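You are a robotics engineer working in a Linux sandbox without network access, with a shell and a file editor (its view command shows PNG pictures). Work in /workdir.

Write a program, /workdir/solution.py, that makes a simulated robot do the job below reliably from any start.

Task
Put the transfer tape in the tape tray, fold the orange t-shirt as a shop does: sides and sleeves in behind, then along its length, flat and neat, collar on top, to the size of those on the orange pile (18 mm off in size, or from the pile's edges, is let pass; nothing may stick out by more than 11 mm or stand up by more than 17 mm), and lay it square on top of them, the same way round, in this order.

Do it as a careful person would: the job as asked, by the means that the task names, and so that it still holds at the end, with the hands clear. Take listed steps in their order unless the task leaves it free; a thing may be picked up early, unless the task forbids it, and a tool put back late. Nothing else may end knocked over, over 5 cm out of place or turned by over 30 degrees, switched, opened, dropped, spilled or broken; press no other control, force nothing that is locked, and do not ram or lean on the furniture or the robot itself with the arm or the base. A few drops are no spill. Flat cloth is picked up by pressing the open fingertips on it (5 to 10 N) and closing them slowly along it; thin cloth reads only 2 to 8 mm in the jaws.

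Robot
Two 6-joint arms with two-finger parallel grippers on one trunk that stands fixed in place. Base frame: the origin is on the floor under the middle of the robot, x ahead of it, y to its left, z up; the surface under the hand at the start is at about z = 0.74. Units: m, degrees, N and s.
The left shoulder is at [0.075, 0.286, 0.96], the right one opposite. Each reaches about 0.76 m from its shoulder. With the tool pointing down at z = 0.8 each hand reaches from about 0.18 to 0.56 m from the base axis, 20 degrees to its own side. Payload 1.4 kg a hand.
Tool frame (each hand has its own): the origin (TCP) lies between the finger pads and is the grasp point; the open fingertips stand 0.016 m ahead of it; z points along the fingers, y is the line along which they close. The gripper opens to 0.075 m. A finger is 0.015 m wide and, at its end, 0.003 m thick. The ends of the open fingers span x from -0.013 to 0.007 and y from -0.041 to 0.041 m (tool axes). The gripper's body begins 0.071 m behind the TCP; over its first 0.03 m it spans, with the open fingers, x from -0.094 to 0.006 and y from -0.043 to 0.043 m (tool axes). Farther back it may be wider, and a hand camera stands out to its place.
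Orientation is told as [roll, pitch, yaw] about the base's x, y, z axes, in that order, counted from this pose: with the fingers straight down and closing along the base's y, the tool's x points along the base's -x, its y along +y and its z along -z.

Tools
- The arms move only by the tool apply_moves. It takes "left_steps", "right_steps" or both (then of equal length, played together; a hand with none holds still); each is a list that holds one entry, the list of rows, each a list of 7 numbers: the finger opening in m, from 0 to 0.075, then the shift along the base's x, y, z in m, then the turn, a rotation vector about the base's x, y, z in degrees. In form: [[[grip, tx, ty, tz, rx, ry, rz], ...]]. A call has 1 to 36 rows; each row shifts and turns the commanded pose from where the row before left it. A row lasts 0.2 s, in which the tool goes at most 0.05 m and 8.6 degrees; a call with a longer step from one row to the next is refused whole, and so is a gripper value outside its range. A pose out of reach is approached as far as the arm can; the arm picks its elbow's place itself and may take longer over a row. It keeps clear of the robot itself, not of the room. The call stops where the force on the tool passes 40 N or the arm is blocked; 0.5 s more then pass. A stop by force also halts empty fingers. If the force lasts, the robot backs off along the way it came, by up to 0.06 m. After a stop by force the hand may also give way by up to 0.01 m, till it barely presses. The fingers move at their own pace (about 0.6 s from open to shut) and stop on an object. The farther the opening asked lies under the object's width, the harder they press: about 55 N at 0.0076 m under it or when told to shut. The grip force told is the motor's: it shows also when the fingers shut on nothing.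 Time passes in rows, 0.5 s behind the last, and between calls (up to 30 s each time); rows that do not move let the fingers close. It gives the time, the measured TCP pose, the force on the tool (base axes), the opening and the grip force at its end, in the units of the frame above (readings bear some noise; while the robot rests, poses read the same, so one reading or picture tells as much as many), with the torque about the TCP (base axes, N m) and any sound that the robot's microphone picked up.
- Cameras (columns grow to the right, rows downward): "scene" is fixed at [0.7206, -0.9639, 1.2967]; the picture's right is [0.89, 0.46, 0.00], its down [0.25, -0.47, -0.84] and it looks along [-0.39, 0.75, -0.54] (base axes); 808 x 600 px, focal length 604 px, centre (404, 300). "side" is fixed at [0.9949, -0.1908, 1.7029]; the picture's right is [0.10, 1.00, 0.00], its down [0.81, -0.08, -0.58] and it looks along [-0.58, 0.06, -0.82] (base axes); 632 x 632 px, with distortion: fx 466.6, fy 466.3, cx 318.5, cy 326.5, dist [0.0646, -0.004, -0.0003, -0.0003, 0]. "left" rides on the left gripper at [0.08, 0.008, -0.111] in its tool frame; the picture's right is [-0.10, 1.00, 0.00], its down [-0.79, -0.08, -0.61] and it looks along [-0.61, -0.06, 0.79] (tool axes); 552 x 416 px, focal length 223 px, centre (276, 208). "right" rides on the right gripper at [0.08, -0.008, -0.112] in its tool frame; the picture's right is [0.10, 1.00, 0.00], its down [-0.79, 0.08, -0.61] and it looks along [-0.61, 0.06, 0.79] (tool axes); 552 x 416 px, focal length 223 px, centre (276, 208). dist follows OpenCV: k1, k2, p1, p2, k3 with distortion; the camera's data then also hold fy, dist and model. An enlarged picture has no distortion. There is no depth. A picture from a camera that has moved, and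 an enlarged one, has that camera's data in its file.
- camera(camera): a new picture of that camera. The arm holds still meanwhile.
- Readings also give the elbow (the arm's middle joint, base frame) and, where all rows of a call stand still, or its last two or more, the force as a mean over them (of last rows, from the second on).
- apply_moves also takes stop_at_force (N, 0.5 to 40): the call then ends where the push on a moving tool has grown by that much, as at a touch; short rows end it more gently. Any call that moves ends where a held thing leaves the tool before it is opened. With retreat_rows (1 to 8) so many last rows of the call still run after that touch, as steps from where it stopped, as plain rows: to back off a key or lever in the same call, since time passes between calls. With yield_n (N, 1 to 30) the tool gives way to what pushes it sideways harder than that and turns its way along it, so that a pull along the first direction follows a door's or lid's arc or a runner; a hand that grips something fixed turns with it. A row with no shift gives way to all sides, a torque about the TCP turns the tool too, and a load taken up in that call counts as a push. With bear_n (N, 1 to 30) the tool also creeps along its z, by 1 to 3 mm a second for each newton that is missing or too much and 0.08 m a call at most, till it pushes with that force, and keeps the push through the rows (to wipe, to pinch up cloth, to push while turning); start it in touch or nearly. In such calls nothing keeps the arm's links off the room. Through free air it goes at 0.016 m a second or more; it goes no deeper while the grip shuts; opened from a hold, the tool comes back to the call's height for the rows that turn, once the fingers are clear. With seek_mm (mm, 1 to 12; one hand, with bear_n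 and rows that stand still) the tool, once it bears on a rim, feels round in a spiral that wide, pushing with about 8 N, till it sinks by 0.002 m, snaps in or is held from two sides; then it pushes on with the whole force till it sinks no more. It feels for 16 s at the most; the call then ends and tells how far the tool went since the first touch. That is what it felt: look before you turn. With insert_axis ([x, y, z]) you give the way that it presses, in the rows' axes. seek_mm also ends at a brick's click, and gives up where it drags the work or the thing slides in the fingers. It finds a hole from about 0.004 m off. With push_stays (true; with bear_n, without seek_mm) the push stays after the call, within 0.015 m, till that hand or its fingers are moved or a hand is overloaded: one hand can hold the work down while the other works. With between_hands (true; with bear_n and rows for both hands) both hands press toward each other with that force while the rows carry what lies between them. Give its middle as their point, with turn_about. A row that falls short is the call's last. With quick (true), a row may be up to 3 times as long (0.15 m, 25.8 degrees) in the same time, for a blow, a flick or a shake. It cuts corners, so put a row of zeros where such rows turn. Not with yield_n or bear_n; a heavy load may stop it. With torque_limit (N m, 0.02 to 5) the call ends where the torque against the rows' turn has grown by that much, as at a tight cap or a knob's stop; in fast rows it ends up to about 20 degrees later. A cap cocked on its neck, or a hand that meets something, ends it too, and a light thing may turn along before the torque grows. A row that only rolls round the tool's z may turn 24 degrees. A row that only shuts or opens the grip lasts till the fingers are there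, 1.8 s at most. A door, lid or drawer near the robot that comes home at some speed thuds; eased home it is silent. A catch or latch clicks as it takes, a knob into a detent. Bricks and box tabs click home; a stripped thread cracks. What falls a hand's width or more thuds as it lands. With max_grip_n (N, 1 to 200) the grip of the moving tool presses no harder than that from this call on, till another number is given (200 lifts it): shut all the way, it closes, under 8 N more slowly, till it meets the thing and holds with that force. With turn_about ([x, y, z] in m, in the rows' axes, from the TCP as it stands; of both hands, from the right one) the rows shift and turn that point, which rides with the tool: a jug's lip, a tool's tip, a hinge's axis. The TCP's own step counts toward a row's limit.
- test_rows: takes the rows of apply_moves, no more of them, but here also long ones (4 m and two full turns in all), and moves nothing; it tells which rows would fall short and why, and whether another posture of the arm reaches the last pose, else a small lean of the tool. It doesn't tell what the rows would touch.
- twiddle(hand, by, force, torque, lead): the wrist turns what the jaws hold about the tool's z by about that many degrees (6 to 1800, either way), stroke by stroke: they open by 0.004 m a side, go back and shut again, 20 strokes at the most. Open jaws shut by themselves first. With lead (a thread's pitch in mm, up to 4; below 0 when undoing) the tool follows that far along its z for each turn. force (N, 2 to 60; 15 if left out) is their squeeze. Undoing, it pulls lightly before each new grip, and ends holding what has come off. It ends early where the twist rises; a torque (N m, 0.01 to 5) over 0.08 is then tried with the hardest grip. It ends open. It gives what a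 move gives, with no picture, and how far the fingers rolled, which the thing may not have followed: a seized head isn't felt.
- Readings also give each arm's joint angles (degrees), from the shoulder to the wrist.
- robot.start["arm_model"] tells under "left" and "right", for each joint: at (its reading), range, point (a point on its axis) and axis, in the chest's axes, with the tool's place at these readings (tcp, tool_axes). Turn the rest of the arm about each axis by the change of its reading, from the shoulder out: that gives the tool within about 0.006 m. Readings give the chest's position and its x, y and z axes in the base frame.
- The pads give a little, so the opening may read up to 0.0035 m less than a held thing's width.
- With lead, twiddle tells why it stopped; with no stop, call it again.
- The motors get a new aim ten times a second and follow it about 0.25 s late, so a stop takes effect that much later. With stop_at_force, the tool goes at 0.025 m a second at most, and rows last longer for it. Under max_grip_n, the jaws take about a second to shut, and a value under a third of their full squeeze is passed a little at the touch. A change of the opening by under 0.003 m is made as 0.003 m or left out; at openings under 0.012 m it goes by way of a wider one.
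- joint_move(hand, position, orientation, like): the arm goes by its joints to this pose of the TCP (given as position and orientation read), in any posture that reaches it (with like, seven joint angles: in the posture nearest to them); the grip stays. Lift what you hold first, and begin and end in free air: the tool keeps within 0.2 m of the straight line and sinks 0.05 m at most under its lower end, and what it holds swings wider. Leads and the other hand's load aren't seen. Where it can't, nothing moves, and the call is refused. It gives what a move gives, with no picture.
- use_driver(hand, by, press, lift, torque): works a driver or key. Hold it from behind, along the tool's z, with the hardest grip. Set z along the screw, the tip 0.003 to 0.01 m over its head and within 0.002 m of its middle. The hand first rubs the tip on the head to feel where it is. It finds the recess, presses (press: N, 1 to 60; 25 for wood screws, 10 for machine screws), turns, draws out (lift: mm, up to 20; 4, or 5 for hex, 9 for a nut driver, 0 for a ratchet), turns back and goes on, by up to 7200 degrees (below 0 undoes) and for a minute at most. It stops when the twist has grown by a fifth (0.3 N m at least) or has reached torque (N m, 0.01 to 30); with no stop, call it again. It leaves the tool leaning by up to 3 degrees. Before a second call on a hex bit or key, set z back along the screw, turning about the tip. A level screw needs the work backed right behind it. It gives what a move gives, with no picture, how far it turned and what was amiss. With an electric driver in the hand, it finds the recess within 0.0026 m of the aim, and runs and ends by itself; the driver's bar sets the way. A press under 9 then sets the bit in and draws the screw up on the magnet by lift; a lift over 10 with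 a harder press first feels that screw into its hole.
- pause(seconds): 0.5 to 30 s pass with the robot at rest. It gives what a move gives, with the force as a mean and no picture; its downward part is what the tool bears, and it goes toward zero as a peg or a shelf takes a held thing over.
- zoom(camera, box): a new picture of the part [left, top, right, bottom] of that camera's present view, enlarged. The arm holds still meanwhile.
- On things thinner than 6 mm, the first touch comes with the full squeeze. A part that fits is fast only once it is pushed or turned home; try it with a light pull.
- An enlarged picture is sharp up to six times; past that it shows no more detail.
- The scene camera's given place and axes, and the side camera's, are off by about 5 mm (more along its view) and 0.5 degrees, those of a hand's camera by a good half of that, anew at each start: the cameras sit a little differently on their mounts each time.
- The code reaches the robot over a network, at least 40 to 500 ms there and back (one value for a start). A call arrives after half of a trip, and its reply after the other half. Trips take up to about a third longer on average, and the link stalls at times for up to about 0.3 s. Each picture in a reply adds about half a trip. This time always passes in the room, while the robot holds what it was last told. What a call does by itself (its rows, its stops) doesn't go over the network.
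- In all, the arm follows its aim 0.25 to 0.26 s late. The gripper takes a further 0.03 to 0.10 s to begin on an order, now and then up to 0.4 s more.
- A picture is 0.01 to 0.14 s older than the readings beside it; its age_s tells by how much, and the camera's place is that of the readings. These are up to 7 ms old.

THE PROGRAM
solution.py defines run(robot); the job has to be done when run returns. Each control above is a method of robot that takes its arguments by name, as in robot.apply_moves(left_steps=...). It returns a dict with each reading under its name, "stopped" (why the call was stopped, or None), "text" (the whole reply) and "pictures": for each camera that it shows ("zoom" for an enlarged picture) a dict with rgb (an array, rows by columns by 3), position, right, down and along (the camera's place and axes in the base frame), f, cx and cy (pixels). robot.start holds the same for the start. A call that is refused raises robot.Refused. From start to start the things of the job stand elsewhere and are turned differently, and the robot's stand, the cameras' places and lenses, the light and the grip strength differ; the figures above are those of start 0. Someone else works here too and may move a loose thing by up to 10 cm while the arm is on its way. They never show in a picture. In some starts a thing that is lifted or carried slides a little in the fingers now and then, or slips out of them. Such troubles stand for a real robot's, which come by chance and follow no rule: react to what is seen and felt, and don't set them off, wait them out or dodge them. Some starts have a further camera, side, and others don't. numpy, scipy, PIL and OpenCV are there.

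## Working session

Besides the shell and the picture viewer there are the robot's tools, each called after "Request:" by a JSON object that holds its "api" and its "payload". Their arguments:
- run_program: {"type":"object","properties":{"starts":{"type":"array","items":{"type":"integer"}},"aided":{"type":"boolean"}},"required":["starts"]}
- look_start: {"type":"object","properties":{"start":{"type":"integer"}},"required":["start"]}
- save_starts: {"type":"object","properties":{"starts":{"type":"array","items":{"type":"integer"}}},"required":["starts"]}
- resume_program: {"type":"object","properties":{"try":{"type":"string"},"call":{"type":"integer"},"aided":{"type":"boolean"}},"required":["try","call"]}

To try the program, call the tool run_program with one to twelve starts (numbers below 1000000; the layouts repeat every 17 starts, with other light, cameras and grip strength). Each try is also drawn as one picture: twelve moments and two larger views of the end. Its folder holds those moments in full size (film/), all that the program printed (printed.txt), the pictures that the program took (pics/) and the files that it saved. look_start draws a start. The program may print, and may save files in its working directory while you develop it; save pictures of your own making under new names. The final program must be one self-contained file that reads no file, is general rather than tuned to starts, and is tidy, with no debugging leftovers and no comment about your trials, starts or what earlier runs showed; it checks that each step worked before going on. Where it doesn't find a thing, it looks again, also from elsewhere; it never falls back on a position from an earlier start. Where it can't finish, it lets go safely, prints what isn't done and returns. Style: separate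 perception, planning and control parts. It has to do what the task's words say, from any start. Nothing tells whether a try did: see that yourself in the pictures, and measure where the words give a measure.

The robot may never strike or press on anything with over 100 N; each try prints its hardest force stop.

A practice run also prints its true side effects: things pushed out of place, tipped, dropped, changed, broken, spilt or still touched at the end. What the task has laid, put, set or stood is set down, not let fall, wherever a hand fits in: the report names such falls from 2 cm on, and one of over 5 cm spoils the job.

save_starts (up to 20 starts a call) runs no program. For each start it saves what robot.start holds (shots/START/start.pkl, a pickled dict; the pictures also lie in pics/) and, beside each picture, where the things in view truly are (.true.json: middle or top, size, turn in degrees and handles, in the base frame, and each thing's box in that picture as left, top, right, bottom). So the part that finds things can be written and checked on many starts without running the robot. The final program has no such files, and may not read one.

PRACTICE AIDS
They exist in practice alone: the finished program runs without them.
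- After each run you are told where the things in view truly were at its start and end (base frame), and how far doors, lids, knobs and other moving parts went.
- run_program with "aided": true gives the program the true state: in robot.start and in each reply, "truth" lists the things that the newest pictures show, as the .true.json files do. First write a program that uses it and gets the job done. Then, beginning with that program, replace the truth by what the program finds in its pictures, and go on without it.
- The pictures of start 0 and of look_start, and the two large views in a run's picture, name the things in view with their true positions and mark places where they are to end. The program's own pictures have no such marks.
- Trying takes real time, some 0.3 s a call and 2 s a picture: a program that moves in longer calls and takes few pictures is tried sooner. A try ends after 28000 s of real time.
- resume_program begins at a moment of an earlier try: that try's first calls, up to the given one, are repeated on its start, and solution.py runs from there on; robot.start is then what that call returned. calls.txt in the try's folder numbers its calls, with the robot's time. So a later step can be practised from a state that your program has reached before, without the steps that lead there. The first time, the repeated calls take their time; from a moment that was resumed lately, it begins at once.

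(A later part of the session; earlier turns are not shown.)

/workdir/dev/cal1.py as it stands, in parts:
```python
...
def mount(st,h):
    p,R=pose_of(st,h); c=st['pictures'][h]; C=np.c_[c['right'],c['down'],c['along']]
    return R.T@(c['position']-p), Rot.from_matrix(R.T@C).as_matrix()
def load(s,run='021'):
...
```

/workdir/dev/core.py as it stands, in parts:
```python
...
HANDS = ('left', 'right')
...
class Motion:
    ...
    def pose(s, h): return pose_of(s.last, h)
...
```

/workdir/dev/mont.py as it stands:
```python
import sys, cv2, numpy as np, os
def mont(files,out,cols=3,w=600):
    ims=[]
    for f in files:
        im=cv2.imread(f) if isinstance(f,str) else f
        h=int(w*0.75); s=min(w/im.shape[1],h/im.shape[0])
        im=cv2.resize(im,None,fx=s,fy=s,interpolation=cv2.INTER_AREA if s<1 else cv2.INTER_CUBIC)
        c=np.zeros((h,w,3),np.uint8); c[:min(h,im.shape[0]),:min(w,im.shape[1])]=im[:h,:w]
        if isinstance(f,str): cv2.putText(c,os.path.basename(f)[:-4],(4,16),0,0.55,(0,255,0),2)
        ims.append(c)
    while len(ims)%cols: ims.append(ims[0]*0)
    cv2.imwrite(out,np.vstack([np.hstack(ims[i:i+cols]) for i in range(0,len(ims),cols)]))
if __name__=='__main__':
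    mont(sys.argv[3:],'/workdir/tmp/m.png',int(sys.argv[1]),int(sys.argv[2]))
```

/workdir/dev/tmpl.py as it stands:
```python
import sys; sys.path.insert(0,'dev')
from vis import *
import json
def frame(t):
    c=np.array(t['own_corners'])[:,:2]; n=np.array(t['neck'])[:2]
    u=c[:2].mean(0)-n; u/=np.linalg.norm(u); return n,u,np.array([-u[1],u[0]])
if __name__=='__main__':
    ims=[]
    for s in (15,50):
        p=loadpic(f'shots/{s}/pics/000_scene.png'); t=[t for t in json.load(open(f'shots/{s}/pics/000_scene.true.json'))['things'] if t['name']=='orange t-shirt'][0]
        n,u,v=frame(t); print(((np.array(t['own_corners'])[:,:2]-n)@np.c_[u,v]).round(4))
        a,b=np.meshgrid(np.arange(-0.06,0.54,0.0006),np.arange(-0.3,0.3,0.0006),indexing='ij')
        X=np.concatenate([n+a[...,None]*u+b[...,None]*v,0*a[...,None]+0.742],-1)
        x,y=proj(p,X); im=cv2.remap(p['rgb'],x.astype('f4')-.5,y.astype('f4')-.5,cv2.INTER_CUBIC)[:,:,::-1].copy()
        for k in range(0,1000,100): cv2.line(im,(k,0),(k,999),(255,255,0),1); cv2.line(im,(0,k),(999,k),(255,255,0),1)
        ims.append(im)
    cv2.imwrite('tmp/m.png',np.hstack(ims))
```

```bash
cd /workdir; python3 dev/mont.py 3 600 start0/pics/000_side.png runs/018_start24/z02_flipped_0.jpg runs/018_start24/z05_strip_0.jpg runs/019_start24/z04_ctop_0.jpg runs/019_start24/z07_packet_1.jpg runs/016_start41/z05_done_1.jpg; cat runs/019_start24/log.txt | tail -30; cat runs/019_start24/printed.txt
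```

```text
  PIC strip {'corners': [[0.454, -0.29, 0.746], [0.461, 0.183, 0.744], [0.267, 0.183, 0.756], [0.275, -0.291, 0.745]], 'own_corners': [[0.345, 0.186, 0.75], [0.388, 0.181, 0.756], [0.387, -0.219, 0.769], [0.437, -0.203, 0.748]], 'neck': [0.361, -0.294, 0.742], 'top_z': 0.775}
  plan slide fault 0.05 lean [0.0, 0.0, 0.0, 20.0, 19.0, 2.0]
bear       t=67.6 rt=25 | l tip [0.3635, 0.1086, 0.7426] o [0.2, -2.2, 0.0] F [-0.8, 0.1, 2.5] gap 0.0701 gf 0.1 | r tip [0.3635, -0.2509, 0.7479] o [-0.1, -0.1, -0.1] F [0.9, -1.1, 4.4] gap 0.0702 gf 0.0
turned     t=72.1 rt=53 | l tip [0.6373, 0.1935, 0.7435] o [0.3, -28.7, -47.7] F [-4.5, 1.3, 3.1] gap 0.0701 gf 0.1 | r tip [0.3629, -0.0347, 0.7499] o [0.5, 0.1, -50.3] F [-2.1, -2.1, 5.0] gap 0.0701 gf 0.0
  PIC spun2 {'corners': [[0.741, 0.189, 0.745], [0.593, 0.296, 0.744], [0.28, 0.003, 0.752], [0.397, -0.134, 0.745]], 'own_corners': [[0.666, 0.266, 0.745], [0.697, 0.232, 0.755], [0.398, -0.039, 0.756], [0.45, -0.065, 0.748]], 'neck': [0.334, -0.067, 0.742], 'top_z': 0.772}
  plan collar fault 0.04 lean [15.0, 8.0, 0.0, 25.0, 31.0, 1.0]
over       t=82.8 rt=76 | l tip [0.2993, 0.0063, 0.7488] o [-0.1, -16.5, -61.9] F [-1.5, 1.4, 0.9] gap 0.0302 gf 0.0 | r tip [0.4026, -0.1125, 0.7511] o [0.1, 7.1, -31.2] F [0.2, 0.3, 0.5] gap 0.0303 gf 0.1
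bear       t=84.7 rt=89 | l tip [0.302, 0.0045, 0.746] o [0.0, -17.0, -61.7] F [-1.5, 2.2, 5.6] gap 0.0302 gf 0.1 | r tip [0.4033, -0.1123, 0.7459] o [0.2, 7.1, -31.2] F [0.0, -0.5, 6.3] gap 0.0302 gf 0.1
closed     t=90.8 rt=135 | l tip [0.3065, 0.0015, 0.746] o [0.7, -17.6, -62.0] F [-0.9, 0.5, 6.2] gap 0.0032 gf 51.7 | r tip [0.4058, -0.1089, 0.7454] o [1.1, 7.4, -31.2] F [0.7, -1.0, 5.8] gap 0.0035 gf 13.7
lifted     t=92.5 rt=150 | l tip [0.2975, 0.0107, 0.75] o [-0.4, -14.3, -62.0] F [0.1, -0.2, -0.3] gap 0.0031 gf 51.9 | r tip [0.3958, -0.1145, 0.7493] o [1.9, 8.1, -31.4] F [1.5, 0.8, -0.5] gap 0.0035 gf 12.9
top        t=95.1 rt=165 | l tip [0.289, -0.0063, 0.9692] o [-1.1, -12.3, -62.0] F [-1.7, 1.6, -1.2] gap 0.0031 gf 52.4 | r tip [0.3845, -0.1297, 0.9661] o [10.4, 8.5, -30.5] F [-1.4, 0.7, -1.1] gap 0.0034 gf 13.0
  PIC ctop {'corners': [[0.639, 0.066, 0.742], [0.523, 0.214, 0.749], [0.267, -0.039, 0.959], [0.371, -0.143, 0.958]], 'own_corners': [[0.575, 0.154, 0.748], [0.598, 0.117, 0.756], [0.415, -0.04, 0.85], [0.395, -0.106, 0.903]], 'neck': [0.313, -0.081, 0.962], 'top_z': 0.974}
  PIC cmid {'corners': [[0.639, 0.066, 0.742], [0.52, 0.215, 0.747], [0.325, 0.057, 0.773], [0.444, -0.089, 0.75]], 'own_corners': [[0.573, 0.156, 0.753], [0.598, 0.117, 0.756], [0.538, -0.019, 0.76], [0.475, -0.017, 0.807]], 'neck': [0.411, 0.01, 0.889], 'top_z': 0.898}
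laid       t=100.9 rt=202 | l tip [0.4521, 0.1435, 0.772] o [-21.6, -12.2, -60.4] F [-2.2, -0.3, 1.0] gap 0.0030 gf 52.7 | r tip [0.5499, 0.0249, 0.7723] o [19.4, -7.2, -33.3] F [-3.6, -1.9, 1.1] gap 0.0034 gf 13.3
  PIC claid {'corners': [[0.639, 0.066, 0.742], [0.521, 0.215, 0.747], [0.338, 0.07, 0.761], [0.454, -0.081, 0.751]], 'own_corners': [[0.574, 0.156, 0.752], [0.598, 0.118, 0.756], [0.546, -0.007, 0.75], [0.509, 0.019, 0.764]], 'neck': [0.479, 0.068, 0.772], 'top_z': 0.782}
  PIC packet {'corners': [[0.638, 0.066, 0.742], [0.52, 0.215, 0.747], [0.337, 0.069, 0.761], [0.454, -0.081, 0.749]], 'own_corners': [[0.573, 0.156, 0.752], [0.598, 0.117, 0.756], [0.546, -0.007, 0.75], [0.508, 0.019, 0.767]], 'neck': [0.501, 0.076, 0.772], 'top_z': 0.812}
     local {'corners': [[328, -109, 2], [344, 80, 7], [111, 99, 21], [94, -90, 9]], 'own_corners': [[343, 1, 12], [334, -44, 16], [211, -99, 10], [201, -54, 27]], 'neck': [235, -8, 32]} 0.812
```

View /workdir/tmp/m.png

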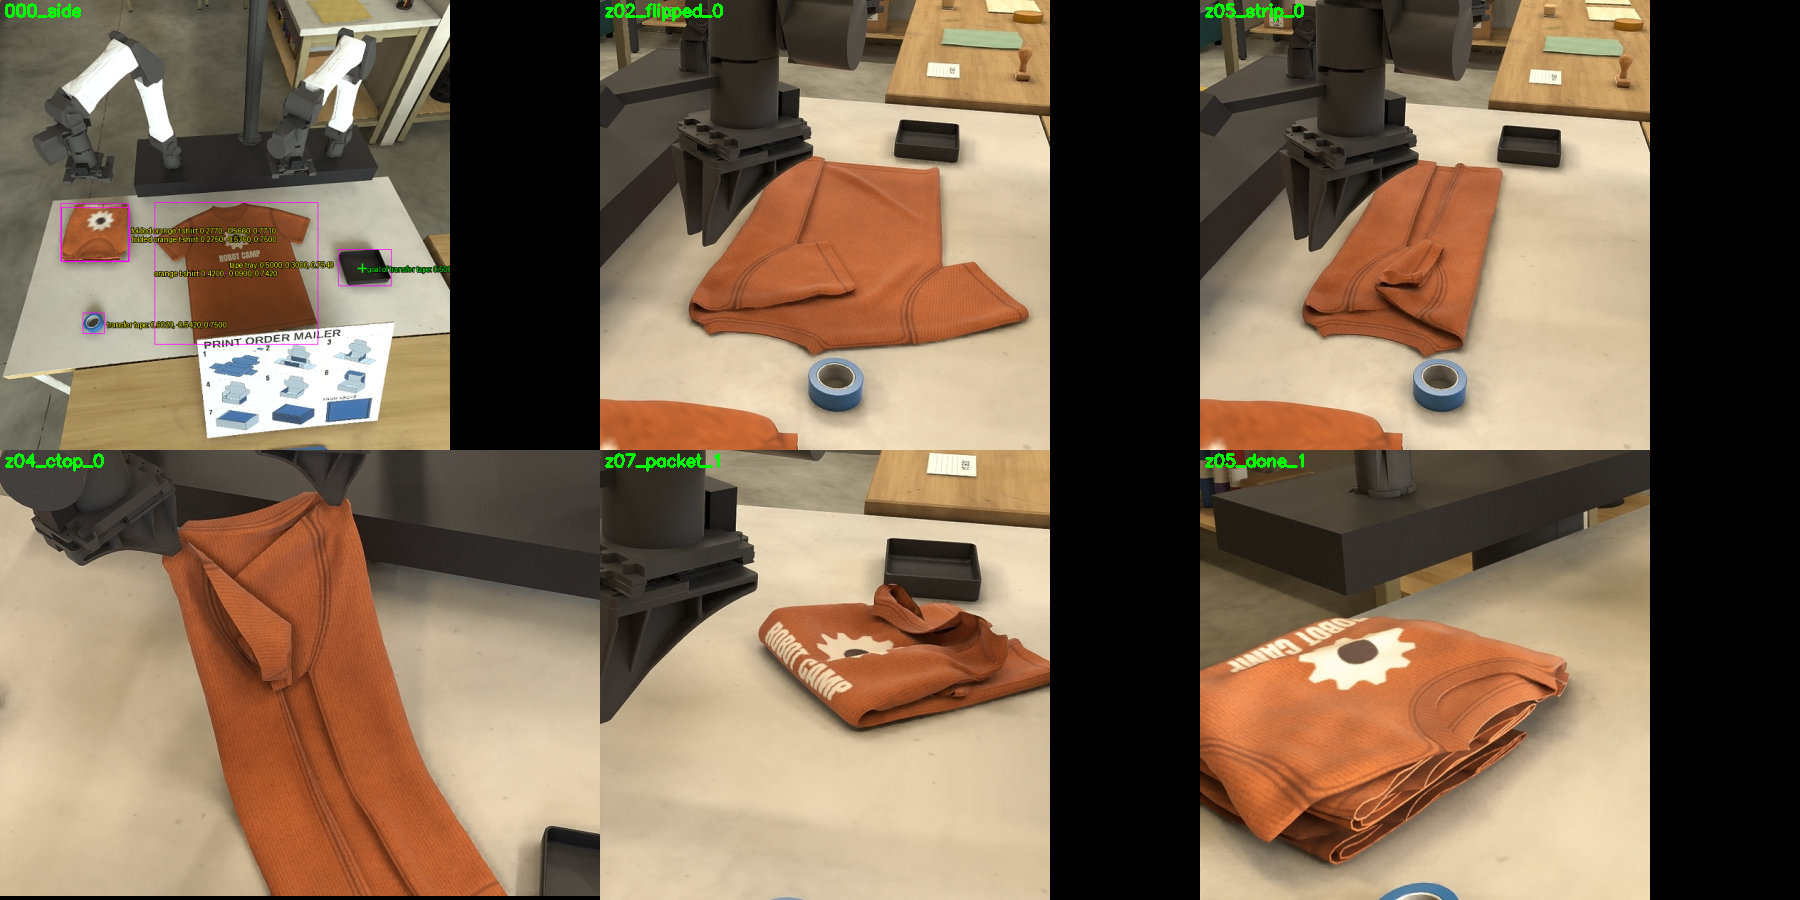

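```bash
cd /workdir; cat > tmp/a.py <<'E'
import pickle,cv2,numpy as np,sys
sys.path.insert(0,'dev')
from mont import mont
ims=[]
for s,ks in ((0,(0,1,15,16)),(3,(2,3,17,18)),(12,(4,5,19,20))):
    st,out=pickle.load(open(f'runs/021_start{s}/cal.pkl','rb'))
    for k in ks:
        h,r=out[k]; ims.append(r['pictures'][h]['rgb'][:,:,::-1].copy())
    c=r['pictures'][h]; print({k:v for k,v in c.items() if k!='rgb'}, list(r))
mont(ims,'tmp/m.png',4,480)
print(st['arm_model']['right']); print(list(st))
E
python3 tmp/a.py
```

```text
{'position': array([ 0.5235, -0.2056,  0.9064]), 'right': array([-0.8584, -0.0082, -0.5129]), 'down': array([-0.3095,  0.8058,  0.505 ]), 'along': array([ 0.4092,  0.5923, -0.6942]), 'f': 223.3, 'cx': 276.0, 'cy': 208.0, 'age_s': 0.035} ['stopped', 'text', 'taken', 'truth', 'pictures']
{'position': array([ 0.2401, -0.0325,  0.9182]), 'right': array([0.3613, 0.9114, 0.1971]), 'down': array([ 0.7282, -0.4077,  0.5509]), 'along': array([ 0.5824, -0.0555, -0.811 ]), 'f': 223.3, 'cx': 276.0, 'cy': 208.0, 'age_s': 0.032} ['stopped', 'text', 'taken', 'truth', 'pictures']
{'position': array([ 0.3573, -0.0342,  0.9519]), 'right': array([ 0.2299,  0.9538, -0.1934]), 'down': array([ 0.6701, -0.0111,  0.7422]), 'along': array([ 0.7058, -0.3002, -0.6417]), 'f': 223.3, 'cx': 276.0, 'cy': 208.0, 'age_s': 0.026} ['stopped', 'text', 'taken', 'truth', 'pictures']
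{'at': [-36.97, 4.34, 0.0, 100.23, 74.96, 90.83, -36.77], 'range': [[-148.0, 173.0], [-88.0, 118.0], [0.0, 0.0], [2.0, 175.0], [-88.0, 88.0], [2.0, 178.0], [-118.0, 118.0]], 'point': [[0.06, -0.3, -0.0409], [0.076, -0.312, 0.0], [0.076, -0.312, 0.0], [0.0919, -0.324, 0.2632], [0.2935, -0.4757, 0.2597], [0.3255, -0.4998, 0.186], [0.2939, -0.4767, 0.1504]], 'axis': [[0.0, 0.0, 1.0], [0.6014, 0.799, 0.0], [0.0, 0.0, 0.0], [0.6014, 0.799, 0.0], [0.6014, 0.799, 0.0], [-0.7989, 0.6014, -0.0082], [-0.0021, -0.0165, -0.9999]], 'slides': [False, False, False, False, False, False, False], 'tcp': [0.2496, -0.4787, 0.0195], 'tool_axes': [[-1.0, 0.0035, 0.0021], [0.0035, 0.9999, -0.0165], [-0.0021, -0.0165, -0.9999]]}
['stopped', 'text', 't', 'left_position', 'left_orientation', 'left_force', 'left_torque', 'left_finger_gap', 'left_gripper_force', 'left_joint angles', 'left_elbow', 'right_position', 'right_orientation', 'right_force', 'right_torque', 'right_finger_gap', 'right_gripper_force', 'right_joint angles', 'right_elbow', 'chest position', 'chest axes', 'truth', 'pictures', 'arm_model']
```

View /workdir/tmp/m.png

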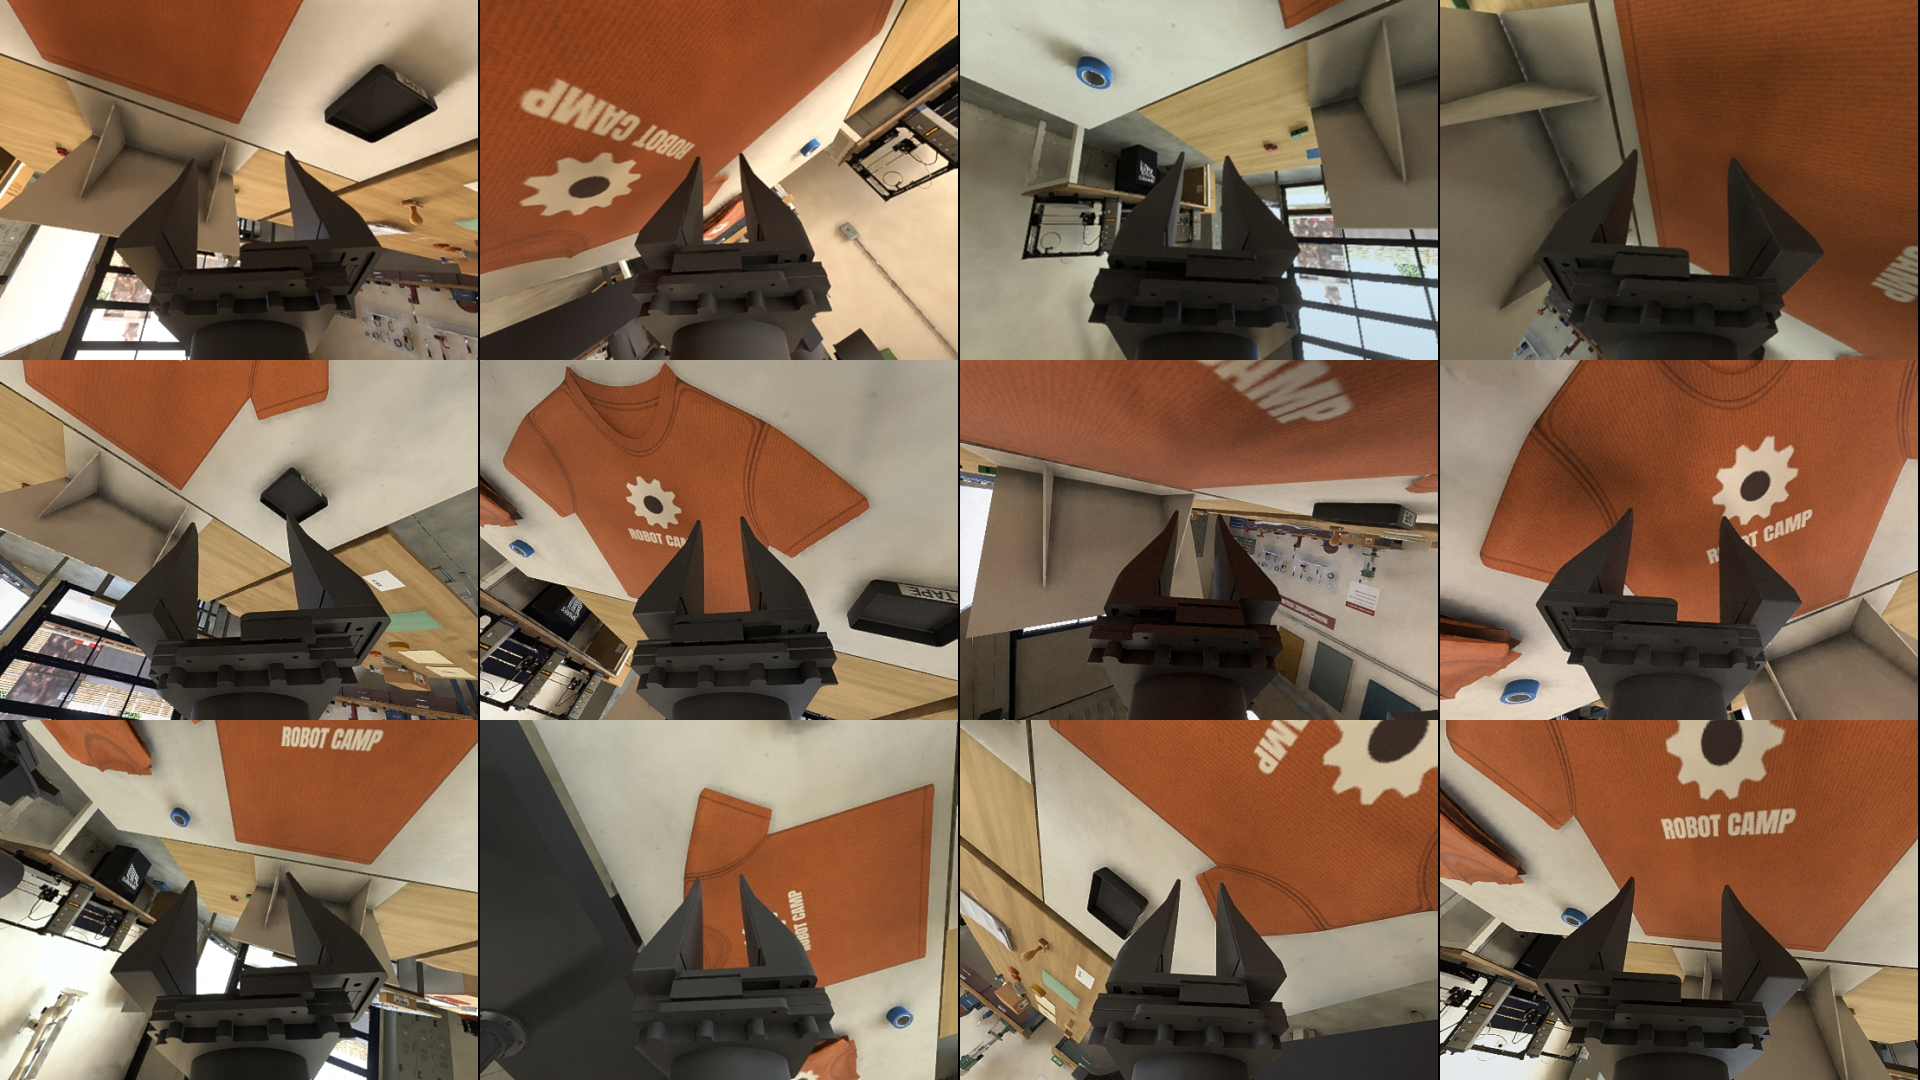

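```bash
cd /workdir; cat > tmp/a.py <<'E'
import pickle,cv2,numpy as np,sys
sys.path.insert(0,'dev')
from mont import mont
from cal1 import *
np.set_printoptions(precision=2,suppress=True,linewidth=200)
ims=[]
for s in (0,3,7,12,14,16):
    st,out=pickle.load(open(f'runs/021_start{s}/cal.pkl','rb'))
    for h in HANDS:
        ps=[r['pictures'][h] for k,r in out if k==h]
        mp,mR=mount(st,h)
        R=np.max([p['rgb'][...,0] for p in ps[::2]],0).astype('f4')
        c=ps[0]
        res=[]
        for sg in (-1,1):
            X=mR.T@(np.array([0.0,sg*0.036,0.016])-mp); px=np.array([c['cx'],c['cy']])+c['f']*X[:2]/X[2]
            x0,y0=int(px[0])-16,int(px[1])-16
            w=cv2.resize(R[y0:y0+32,x0:x0+32],None,fx=8,fy=8,interpolation=cv2.INTER_CUBIC)
            thr=(np.percentile(w,10)+np.percentile(w,60))/2
            ys,xs=np.nonzero(w<thr); top=ys.min(); xm=xs[ys<top+16].mean()
            res.append(np.array([x0+(xm+.5)/8,y0+top/8])-px)
            v=cv2.cvtColor(np.clip(w,0,255).astype('u1'),cv2.COLOR_GRAY2BGR); cv2.circle(v,(int(xm),int(top)),3,(0,0,255),-1); cv2.circle(v,(int((px[0]-x0)*8),int((px[1]-y0)*8)),3,(0,255,0),-1); ims.append(v)
        print(s,h,mp*1000,Rot.from_matrix(mR).as_rotvec(degrees=True),c['f'],res)
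mont(ims,'tmp/m.png',8,220)
E
python3 tmp/a.py
```

```text
0 left [  80.66    8.51 -109.96] [-28.38 -31.36  91.77] 223.3 [array([ 0.35, -9.76]), array([ 2.81, -9.92])]
0 right [  79.18   -7.27 -113.57] [-30.53 -27.62  81.09] 223.3 [array([ 3.79, -7.16]), array([12.34, -6.06])]
3 left [  79.38    7.69 -110.67] [-28.33 -31.34  91.79] 223.3 [array([-0.82, -3.8 ]), array([ 3.62, -4.37])]
3 right [  79.87   -8.65 -112.93] [-30.5  -27.63  81.19] 223.3 [array([ -3.42, -10.27]), array([-0.52, -9.86])]
7 left [  79.72    8.68 -110.34] [-28.44 -31.34  91.75] 223.3 [array([-4.  , -6.44]), array([ 0.76, -7.05])]
7 right [  79.4    -8.31 -113.41] [-30.52 -27.69  81.06] 223.3 [array([ 2.16, -7.14]), array([ 5.76, -6.85])]
12 left [  81.02    7.5  -110.43] [-28.48 -31.4   91.91] 223.3 [array([-2.33, -7.8 ]), array([ 2.17, -8.44])]
12 right [  80.18   -6.56 -113.57] [-30.51 -27.84  81.25] 223.3 [array([0.62, 0.41]), array([4.98, 1.44])]
14 left [  80.36    6.92 -110.13] [-28.4  -31.33  91.78] 223.3 [array([ -9.37, -10.5 ]), array([ -3.25, -11.36])]
14 right [  80.79   -7.13 -113.69] [-30.56 -27.68  81.15] 223.3 [array([-0.24, -6.11]), array([ 6.93, -5.91])]
16 left [  80.88    7.67 -110.05] [-28.35 -31.46  91.81] 223.3 [array([-6.27, -7.95]), array([-2.44, -8.82])]
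16 right [  80.5    -7.18 -113.55] [-30.47 -27.73  81.2 ] 223.3 [array([-3.7 , -6.62]), array([ 3.13, -5.92])]
```

View /workdir/tmp/m.png

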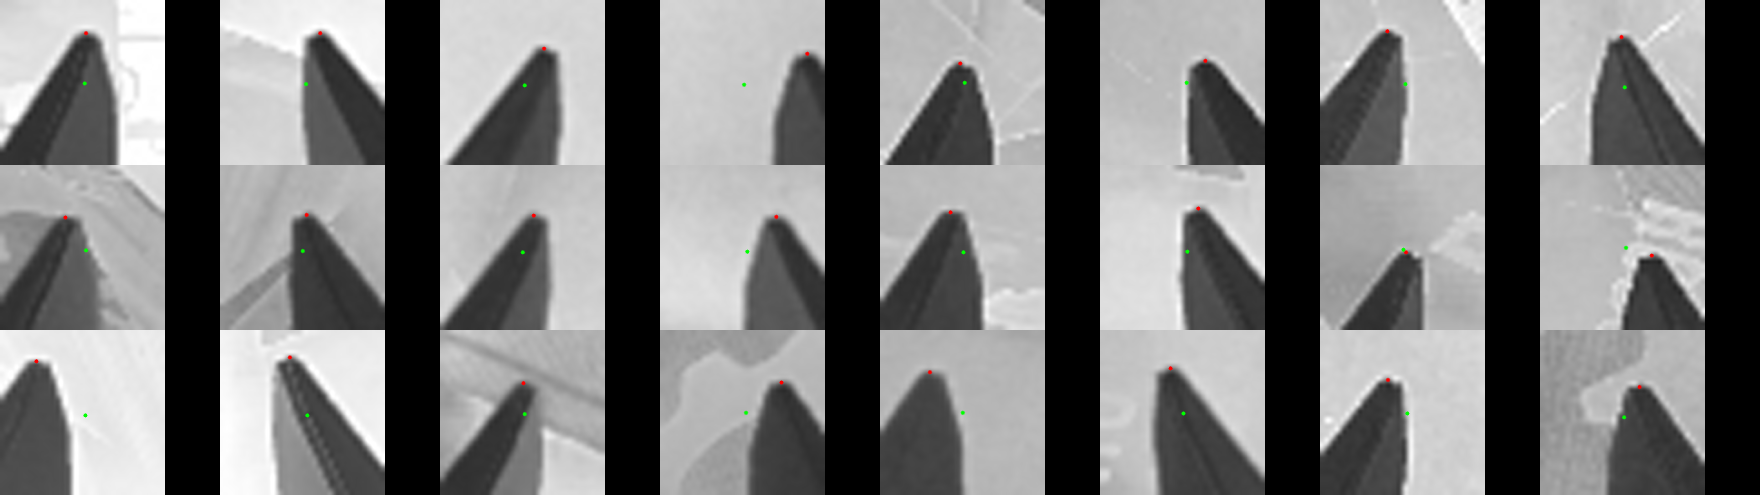

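```bash
mkdir -p /workdir/src && cd /workdir/src && cat > a_base.py <<'E'
"""Puts the transfer tape in its tray, shop-folds the orange t-shirt and lays it on the pile.

Everything is measured with the two hand cameras.  The arms' own errors are first found
from pictures of the flat shirt, so that all places below are true places in the base frame.
A hand's pose is a pair: the point between its fingertips and the matrix of its tool axes.
"""
from collections import namedtuple
from itertools import product

import cv2
import numpy as np
from scipy.optimize import least_squares
from scipy.sparse import diags, kron
from scipy.spatial.transform import Rotation

HANDS = ('left', 'right')
SIDE = {'left': 1, 'right': -1}
UP = np.array([0., 0., 1.])
FLAT = np.array([1., 1., 0.])
TABLE = 0.74
CLOTH = TABLE + 0.002

# Half of the flat shirt's outline, from the back of the neck: (toward the hem, sideways).
HALF_SHIRT = np.array([[0, 0], [-0.002, 0.025], [-0.008, 0.045], [-0.017, 0.058], [-0.004, 0.072],
                       [0.029, 0.157], [0.094, 0.273], [0.106, 0.282], [0.204, 0.221],
                       [0.191, 0.184], [0.484, 0.1825]])
COLLAR_POINT, SHOULDER_IN, SHOULDER_OUT, SLEEVE_TOP, SLEEVE_TIP, CUFF_END, ARMPIT, HEM = HALF_SHIRT[3:]
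SHIRT = np.vstack([HALF_SHIRT * [1, -1], HALF_SHIRT[:0:-1]])


class Trouble(Exception):
    """A step cannot be finished."""


# ---------------------------------------------------------------- geometry

def dot(a, b):
    return (a * b).sum(-1)


def length(a):
    return np.linalg.norm(a, axis=-1)


def unit(a):
    return a / np.maximum(length(a), 1e-9)[..., None]


def wrap(degrees):
    return (degrees + 180) % 360 - 180


def heading_of(vector):
    return np.degrees(np.arctan2(vector[..., 1], vector[..., 0]))


def toward(heading):
    return np.array([np.cos(np.radians(heading)), np.sin(np.radians(heading)), 0.])


def at_height(point, z):
    return np.array([point[0], point[1], z])


def turn(rotation_vector):
    return Rotation.from_rotvec(rotation_vector, degrees=True).as_matrix()


def turn_between(first, second):
    return Rotation.from_matrix(second @ first.T).as_rotvec(degrees=True)


def tool(yaw, lean=0., lean_heading=0.):
    """Tool axes with the fingers closing across `yaw` and leaning toward `lean_heading`."""
    return turn(lean * toward(lean_heading - 90)) @ turn(yaw * UP) @ np.diag([-1., 1., -1.])


def rectangle(back, front, right, left):
    return np.array([[back, right], [front, right], [front, left], [back, left]])


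def nearest_side(points, polygon):
    """Signed distance of points from a counterclockwise polygon, and the nearest side's normal."""
    sides = np.roll(polygon, -1, 0) - polygon
    offsets = points[:, None] - polygon
    offsets = offsets - np.clip(dot(offsets, sides) / dot(sides, sides), 0, 1)[..., None] * sides
    nearest = length(offsets).argmin(1)
    offsets = offsets[np.arange(len(points)), nearest]
    normals = unit(sides[nearest, ::-1] * [1, -1])
    return length(offsets) * np.sign(dot(offsets, normals)), normals


class Frame:
    """A place on the table, with `along` in its heading and `across` to the left of that."""

    def __init__(self, origin, heading):
        self.origin, self.heading = at_height(origin, CLOTH), float(heading)
        self.along, self.across = toward(heading), toward(heading + 90)
        self.axes = np.array([self.along, self.across])

    def at(self, u, v=0.):
        return self.origin + u * self.along + v * self.across

    def world(self, points):
        return self.origin + np.asarray(points) @ self.axes

    def local(self, points):
        return (points - self.origin) @ self.axes.T


E
cat > b_arm.py <<'E'
# ---------------------------------------------------------------- the arms' build

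FINGERTIP = np.array([-0.002, 0, 0.016])
WRIST = np.array([-0.044, 0, -0.166]) - FINGERTIP
CAMERA = np.array([0.08, 0, -0.112]) - FINGERTIP
UPPER_ARM, FOREARM, WRIST_LINK, SHOULDER_OFFSET = 0.2636, 0.2525, 0.074, 0.02
HAND_BALLS = np.array([[-0.02, 0, -0.035], [-0.075, 0.028, -0.088], [-0.075, -0.028, -0.088],
                       [-0.015, 0.028, -0.088], [-0.015, -0.028, -0.088], [-0.044, 0, -0.13],
                       [0.08, 0, -0.115], [0.035, 0, -0.13]]) - FINGERTIP
BALL_RADII = np.array([0.025, 0.025, 0.025, 0.025, 0.025, 0.033, 0.023, 0.012,
                       0.036, 0.04, 0.04, 0.035, 0.035, 0.04])
# An arm's errors: joint zeros and joint sag (degrees), camera shift (mm) and camera turn (degrees).
ERROR_SPREAD = np.array([2.5] * 6 + [1.] * 6 + [3.] * 3 + [0.4] * 3)


class Arm:
    """One arm's geometry, and the errors between its readings and its true poses."""

    def __init__(self, base):
        self.base = base
        self.errors = np.zeros(len(ERROR_SPREAD))

    def joints(self, tips, axes):
        """Points and axes of the six joints, for a stack of poses."""
        fingers = axes[..., 2]
        wrist = tips + axes @ WRIST
        out = unit((wrist - self.base) * FLAT)
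        hinge = np.cross(UP, out)
        swivel = unit(np.cross(hinge, fingers))
        knuckle = wrist - WRIST_LINK * np.cross(swivel, hinge)
        shoulder = self.base + SHOULDER_OFFSET * out
        span = np.clip(length(knuckle - shoulder), 0.03, UPPER_ARM + FOREARM - 1e-3)[:, None]
        line = unit(knuckle - shoulder)
        foot = (UPPER_ARM ** 2 - FOREARM ** 2 + span ** 2) / (2 * span)
        elbow = shoulder + foot * line + np.sqrt(UPPER_ARM ** 2 - foot ** 2) * np.cross(line, hinge)
        return (np.stack([self.base + 0 * out, shoulder, elbow, knuckle, wrist, wrist], 1),
                np.stack([UP + 0 * out, hinge, hinge, hinge, swivel, fingers], 1))

    def posture(self, tips, axes):
        """How far poses go beyond the arm's range (about degrees), and balls that enclose it."""
        points, pivots = self.joints(tips, axes)
        _, shoulder, elbow, knuckle, wrist, _ = points.transpose(1, 0, 2)
        hinge, swivel, fingers = pivots[:, 1], pivots[:, 4], pivots[:, 5]

        def angle(first, second, about):
            return np.degrees(np.arctan2(dot(np.cross(first, second), about), dot(first, second)))

        span = length(knuckle - shoulder)
        beyond = np.c_[500 * (span - 0.5), 500 * (0.12 - span),
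                       np.abs(angle(knuckle - elbow, wrist - knuckle, hinge) - 13.9) - 82,
                       np.abs(np.degrees(np.arcsin(dot(fingers, hinge)))) - 75,
                       np.abs(angle(swivel, axes[..., 0], fingers)) - 110]
        hand = tips[:, None] + np.einsum('kij,bj->kbi', axes, HAND_BALLS)
        links = np.stack([wrist, wrist - 0.068 * swivel, knuckle, 0.7 * knuckle + 0.3 * elbow,
                          0.35 * knuckle + 0.65 * elbow, elbow], 1)
        return beyond, np.concatenate([hand, links], 1)

    def levers(self, pose):
        """Shift of the fingertips and turn of the tool for each degree of the twelve joint errors."""
        tip, axes = pose
        points, pivots = (part[0] for part in self.joints(tip[None], axes[None]))
        weight = dot(pivots, np.cross(tip - 0.116 * axes[:, 2] - points, -UP)) / 0.3
        twists = np.c_[np.radians(np.cross(pivots, tip - points)), pivots]
        return np.vstack([twists, twists * weight[:, None]])

    def corrected(self, pose, sign=1):
        """The true pose of a read one or, with sign -1, the reading that a true pose needs."""
        twist = sign * self.errors[:12] @ self.levers(pose)
        return pose[0] + twist[:3], turn(twist[3:]) @ pose[1]


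E
cat > c_see.py <<'E'
# ---------------------------------------------------------------- perception

CELL = 0.004
MAP_CORNER = np.array([0.08, -0.84])
MAP_SHAPE = (172, 400)
MAP_POINTS = MAP_CORNER + CELL * np.indices(MAP_SHAPE).transpose(1, 2, 0)
FINGER_END = np.array([0.005, 0.0025, 0.016])

Outline = namedtuple('Outline', 'points normals')
Line = namedtuple('Line', 'point normal')
Pile = namedtuple('Pile', 'frame length width top')


def sample(image, pixels, outside=0.):
    pixels = pixels.astype(np.float32) - 0.5
    return cv2.remap(image, pixels[..., 0], pixels[..., 1], cv2.INTER_LINEAR,
                     borderMode=cv2.BORDER_CONSTANT, borderValue=outside)


def blobs(mask, least):
    contours = cv2.findContours(mask.astype(np.uint8), cv2.RETR_EXTERNAL, cv2.CHAIN_APPROX_NONE)[0]
    return [contour[:, 0] for contour in contours if cv2.contourArea(contour) >= least]


def opened(mask, size):
    return cv2.morphologyEx(mask.astype(np.uint8), cv2.MORPH_OPEN, np.ones((size, size))) > 0


class View:
    """One picture of a hand camera, sorted by colour, with the pose that the hand read."""

    def __init__(self, picture, arm, reading, gap):
        self.arm, self.reading, self.gap = arm, reading, gap
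        self.levers = arm.levers(reading)
        self.focal, self.centre = picture['f'], np.array([picture['cx'], picture['cy']])
        self.given_place = np.array(picture['position'], float)
        self.given_axes = Rotation.from_matrix(
            np.c_[picture['right'], picture['down'], picture['along']]).as_matrix()
        smooth = cv2.GaussianBlur(picture['rgb'].astype(np.float32), (0, 0), 0.7)
        self.red, self.green, self.blue = (np.ascontiguousarray(smooth[..., i]) for i in range(3))
        self.redness = (self.red - self.green) / (self.red + self.green + 8)
        yellowness = (self.green - self.blue) / (self.green + self.blue + 8)
        white = np.percentile(self.red, 90)
        self.orange = opened((self.redness > 0.22) & (self.red > 0.28 * white), 3)
        self.pale = (np.abs(self.redness) < 0.13) & (np.abs(yellowness) < 0.2) & (self.green > 0.42 * white)
        self.dark = smooth.max(-1) < 0.36 * white
        self.azure = (self.blue - self.red) / (self.blue + self.red + 20) > 0.13
        self.edge, self.edge_normals = self.cloth_edge()

    def mounted(self, errors):
        """The camera's place and axes on the hand as it was read."""
        return self.given_place + self.given_axes @ errors[12:15] / 1000, self.given_axes @ turn(errors[15:])

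    def camera(self, errors=None):
        errors = self.arm.errors if errors is None else errors
        place, axes = self.mounted(errors)
        twist = errors[:12] @ self.levers
        swing, tip = turn(twist[3:]), self.reading[0]
        return tip + twist[:3] + swing @ (place - tip), swing @ axes

    def ground(self, pixels, z, errors=None):
        """Where the pixels' rays come down to the height z."""
        place, axes = self.camera(errors)
        rays = np.c_[(pixels - self.centre) / self.focal, np.ones(len(pixels))] @ axes.T
        return place + rays * ((z - place[2]) / np.minimum(rays[:, 2], -0.05))[:, None]

    def pixels(self, points, camera=None):
        place, axes = camera or self.camera()
        seen = (points - place) @ axes
        return np.where(seen[..., 2:] > 0.02,
                        self.centre + self.focal * seen[..., :2] / np.maximum(seen[..., 2:], 0.02), -99.)

    def from_above(self, image, z):
        """A mask or channel of the picture, laid on the table's map at the height z."""
        return sample(image.astype(np.float32), self.pixels(np.dstack([MAP_POINTS, np.full(MAP_SHAPE, z)])))

    def cloth_edge(self):
        """Subpixel points where orange cloth borders on something pale, with outward normals."""
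        pixels = np.vstack(blobs(self.orange, 200) + [np.full((1, 2), -9)])[::2, None] + 0.5
        soft = cv2.GaussianBlur(self.orange.astype(np.float32), (0, 0), 2)
        slopes = [sample(cv2.Sobel(soft, cv2.CV_32F, *order), pixels) for order in ((1, 0), (0, 1))]
        normals = -unit(np.dstack(slopes))
        probes = pixels + np.linspace(-3, 4, 15)[:, None] * normals
        redness, green = sample(self.redness, probes, np.nan), sample(self.green, probes)
        step = redness[:, 0] - redness[:, -1]
        good = (step > 0.15) & (green[:, -1] > 1.15 * green[:, 0]) & np.isfinite(redness).all(1)
        share = np.clip((redness[good] - redness[good, -1:]) / step[good, None], 0, 1).mean(1)
        return pixels[good, 0] + (7.5 * share - 3)[:, None] * normals[good, 0], normals[good, 0]

    def outline(self, z, errors=None):
        """The cloth's edge at the height z, and the distance that one pixel across it spans."""
        points = self.ground(self.edge, z, errors)
        tangents = self.ground(self.edge + self.edge_normals[:, ::-1] * [1, -1], z, errors) - points
        outward = self.ground(self.edge + self.edge_normals, z, errors) - points
        normals = unit(np.cross(tangents, UP))
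        spans = dot(normals, outward)
        return Outline(points, normals * np.sign(spans)[:, None]), np.abs(spans)


def finger_end_pixels(view, errors):
    ends = (FINGER_END + [0, view.gap / 2, 0]) * [[1, -1, 1], [1, 1, 1]] - FINGERTIP
    return view.pixels(view.reading[0] + ends @ view.reading[1].T, view.mounted(errors))


def find_finger_ends(views):
    """Where one hand's fingertips show: they alone are dark in all of its pictures."""
    brightest = np.max([view.red for view in views], 0)
    steps = np.arange(-18, 18, 0.25)
    ends = []
    for expected in finger_end_pixels(views[0], 0 * ERROR_SPREAD):
        window = sample(brightest, expected + np.dstack(np.meshgrid(steps, steps)))
        dark = opened(window < np.percentile(window, [3, 80]).mean(), 5)
        rows, columns = np.nonzero(dark)
        ends.append(expected + [steps[columns[rows < rows.min() + 8]].mean(), steps[rows.min()]])
    return np.array(ends)


def calibrate(views, shirt):
    """Fits both arms' errors and the flat shirt's place to the pictures; gives the place and misfit."""
    size = len(ERROR_SPREAD)
    ends = {hand: find_finger_ends(views[hand]) for hand in HANDS}

    def unpack(x):
        errors = {hand: x[i * size:(i + 1) * size] * ERROR_SPREAD for i, hand in enumerate(HANDS)}
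        return errors, Frame(shirt.at(*x[-3:-1] / 100), shirt.heading + x[-1])

    def matches(x, reach):
        errors, frame = unpack(x)
        for hand in HANDS:
            for view in views[hand]:
                outline, spans = view.outline(CLOTH, errors[hand])
                local = frame.local(outline.points)
                distances, normals = nearest_side(local, SHIRT)
                good = (np.abs(distances) < reach) & (dot(normals @ frame.axes, outline.normals) > 0.85)
                good &= spans < 0.006
                if good.sum() > 10:
                    yield (hand, view, view.edge[good], normals[good],
                           dot(local, normals)[good] - distances[good], spans[good])

    def misfits(x, pairs):
        errors, frame = unpack(x)
        return np.concatenate([(dot(frame.local(view.ground(edge, CLOTH, errors[hand])), normals) - offsets) / spans
                               for hand, view, edge, normals, offsets, spans in pairs])

    def costs(x, pairs, scale):
        errors = unpack(x)[0]
        edges = misfits(x, pairs)
        tips = [(np.mean([finger_end_pixels(view, errors[hand]) for view in views[hand][:3]], 0) - ends[hand]).ravel()
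                for hand in HANDS]
        return np.r_[edges / (1 + (edges / scale) ** 2) ** 0.25 / 4, np.concatenate(tips) / 0.7, x[:-3]]

    x = np.zeros(2 * size + 3)
    for reach in (0.06, 0.04, 0.025, 0.015, 0.01, 0.007, 0.007):
        pairs = list(matches(x, reach))
        if any(sum(pair[0] == hand for pair in pairs) < 4 for hand in HANDS):
            raise Trouble('too little of the flat shirt is in view')
        x = least_squares(costs, x, args=(pairs, 150 * reach), method='lm', x_scale=1., max_nfev=200).x
    errors, frame = unpack(x)
    for hand in HANDS:
        views[hand][0].arm.errors = errors[hand]
    return frame, np.sqrt(np.mean(misfits(x, pairs) ** 2))


def cloth_map(views, z, pile=None):
    """The table's map with 1 where cloth shows, -1 where the table does and 0 where neither."""
    votes = 0
    for view in views:
        near = length(MAP_POINTS - view.camera()[0][:2]) < 1.8 * (view.camera()[0][2] - z)
        votes = votes + near * (view.from_above(view.orange, z) - view.from_above(view.pale, z))
    if pile:
        votes[on_pile(np.dstack([MAP_POINTS, np.zeros(MAP_SHAPE)]), pile, 0.015)] = 0
    return np.clip(votes, -1, 1).astype(np.float32)


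def on_pile(points, pile, margin):
    return (np.abs(pile.frame.local(points)) < np.array([pile.length, pile.width]) / 2 + margin).all(-1)


def match_shape(votes, shape, headings):
    """Where a polygon fits the cloth's map best: its frame, and the share of it that agrees."""
    middle = (shape.min(0) + shape.max(0)) / 2
    half = int(length(shape - middle).max() / CELL) + 8
    padded = np.pad(votes, half)
    best = (-np.inf, None)
    for heading in headings:
        corners = Frame([0, 0], heading).world(shape - middle)[:, 1::-1] / CELL + half
        inside = cv2.fillPoly(np.zeros((2 * half + 1,) * 2, np.float32), [np.round(8 * corners).astype(np.int32)],
                              1, shift=3)
        stencil = 2 * inside - cv2.dilate(inside, np.ones((13, 13)))
        scores = cv2.matchTemplate(padded, stencil, cv2.TM_CCORR) / np.abs(stencil).sum()
        if scores.max() > best[0]:
            centre = Frame(MAP_POINTS[np.unravel_index(scores.argmax(), scores.shape)], heading)
            best = (scores.max(), Frame(centre.at(*-middle), heading))
    return best[::-1]


def outline_of(views, z, pile=None):
    """The cloth's edge from all views, without the coarsely seen parts and the pile's edge."""
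    points, normals = [], []
    for view in views:
        outline, spans = view.outline(z)
        good = spans < 0.0035
        if pile:
            good &= ~on_pile(view.ground(view.edge, (TABLE + pile.top) / 2), pile, 0.025) | (
                dot(unit(outline.points - pile.frame.origin), outline.normals) < 0)
        points.append(outline.points[good])
        normals.append(outline.normals[good])
    return Outline(np.vstack(points), np.vstack(normals))


def fit_side(outline, frame, start, end, reach=0.03):
    """The straight piece of the outline near a counterclockwise side, both in the frame's terms."""
    start, end = np.asarray(start, float), np.asarray(end, float)
    along, middle, half = unit(end - start), (start + end) / 2, length(end - start) / 2
    normal = along[::-1] * [1, -1]
    local = frame.local(outline.points) - middle
    s, offsets = local @ along, local @ normal
    near = (np.abs(s) < half) & (np.abs(offsets) < reach) & (outline.normals @ frame.axes.T @ normal > 0.8)
    if near.sum() < 8 or np.ptp(s[near]) < 0.6 * half:
        raise Trouble('an edge of the cloth is not where it should be')
    s, offsets = s[near], offsets[near]
    slope, offset = least_squares(lambda x: x[0] * s + x[1] - offsets, [0, np.median(offsets)],
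                                  loss='cauchy', f_scale=0.002).x
    return Line(middle + offset * normal, unit(normal - slope * along))


def crossing(first, second):
    return np.linalg.solve([first.normal, second.normal],
                           [first.normal @ first.point, second.normal @ second.point])


def fit_shape(outline, frame, shape):
    """Refines a polygon's frame so that it lies on the outline."""
    for reach in (0.03, 0.02, 0.012, 0.012):
        local = frame.local(outline.points)
        distances, normals = nearest_side(local, shape)
        good = (np.abs(distances) < reach) & (dot(normals @ frame.axes, outline.normals) > 0.85)
        if good.sum() < 30:
            raise Trouble('too little of the cloth is in view')
        slopes = np.c_[normals, dot(normals, local[:, ::-1] * [-1, 1])][good]
        u, v, angle = np.linalg.lstsq(slopes, distances[good], rcond=None)[0]
        frame = Frame(frame.at(u, v), frame.heading + np.degrees(angle))
    return frame


def find_tape(views):
    """The middle of the blue roll, from the view that shows it largest."""
    found = []
    for view in views:
        for blob in blobs(cv2.dilate(opened(view.azure, 2).astype(np.uint8), np.ones((3, 3))), 60):
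            if (blob.min(0) < 2).any() or (blob.max(0) > 2 * view.centre - 3).any():
                continue
            rim = view.ground(cv2.convexHull(blob)[:, 0] + 0.5, TABLE + 0.011)
            centre, sides, _ = cv2.minAreaRect(rim[:, :2].astype(np.float32))
            if 0.1 < centre[0] < 0.75 and abs(centre[1]) < 0.8 and min(sides) > 0.02 and 0.045 < max(sides) < 0.085:
                found.append((cv2.contourArea(blob), at_height(centre, TABLE)))
    return max(found, key=lambda item: item[0])[1] if found else None


def find_tray(views):
    """The frame of the dark tray that lies free on the table, heading along its long side."""
    found = []
    for view in views:
        dark, pale = (view.from_above(mask, TABLE + 0.016) > 0.5 for mask in (view.dark, view.pale))
        for blob in blobs(opened(dark, 3), 0.007 / CELL ** 2):
            hull = cv2.convexHull(blob)
            inside = cv2.fillPoly(np.zeros(MAP_SHAPE, np.uint8), [hull], 1)
            ring = cv2.dilate(inside, np.ones((15, 15))) > cv2.dilate(inside, np.ones((7, 7)))
            corners = MAP_CORNER + CELL * cv2.boxPoints(cv2.minAreaRect(hull))[:, ::-1]
            short, long = sorted([corners[1] - corners[0], corners[2] - corners[1]], key=length)
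            if pale[ring].mean() > 0.6 and 0.09 < length(short) < 0.15 and 0.11 < length(long) < 0.18:
                found.append((pale[ring].mean() - length(corners.mean(0) - view.camera()[0][:2]),
                              Frame(corners.mean(0), heading_of(long))))
    return max(found, key=lambda item: item[0])[1] if found else None


E
```

```text
(no output)
```

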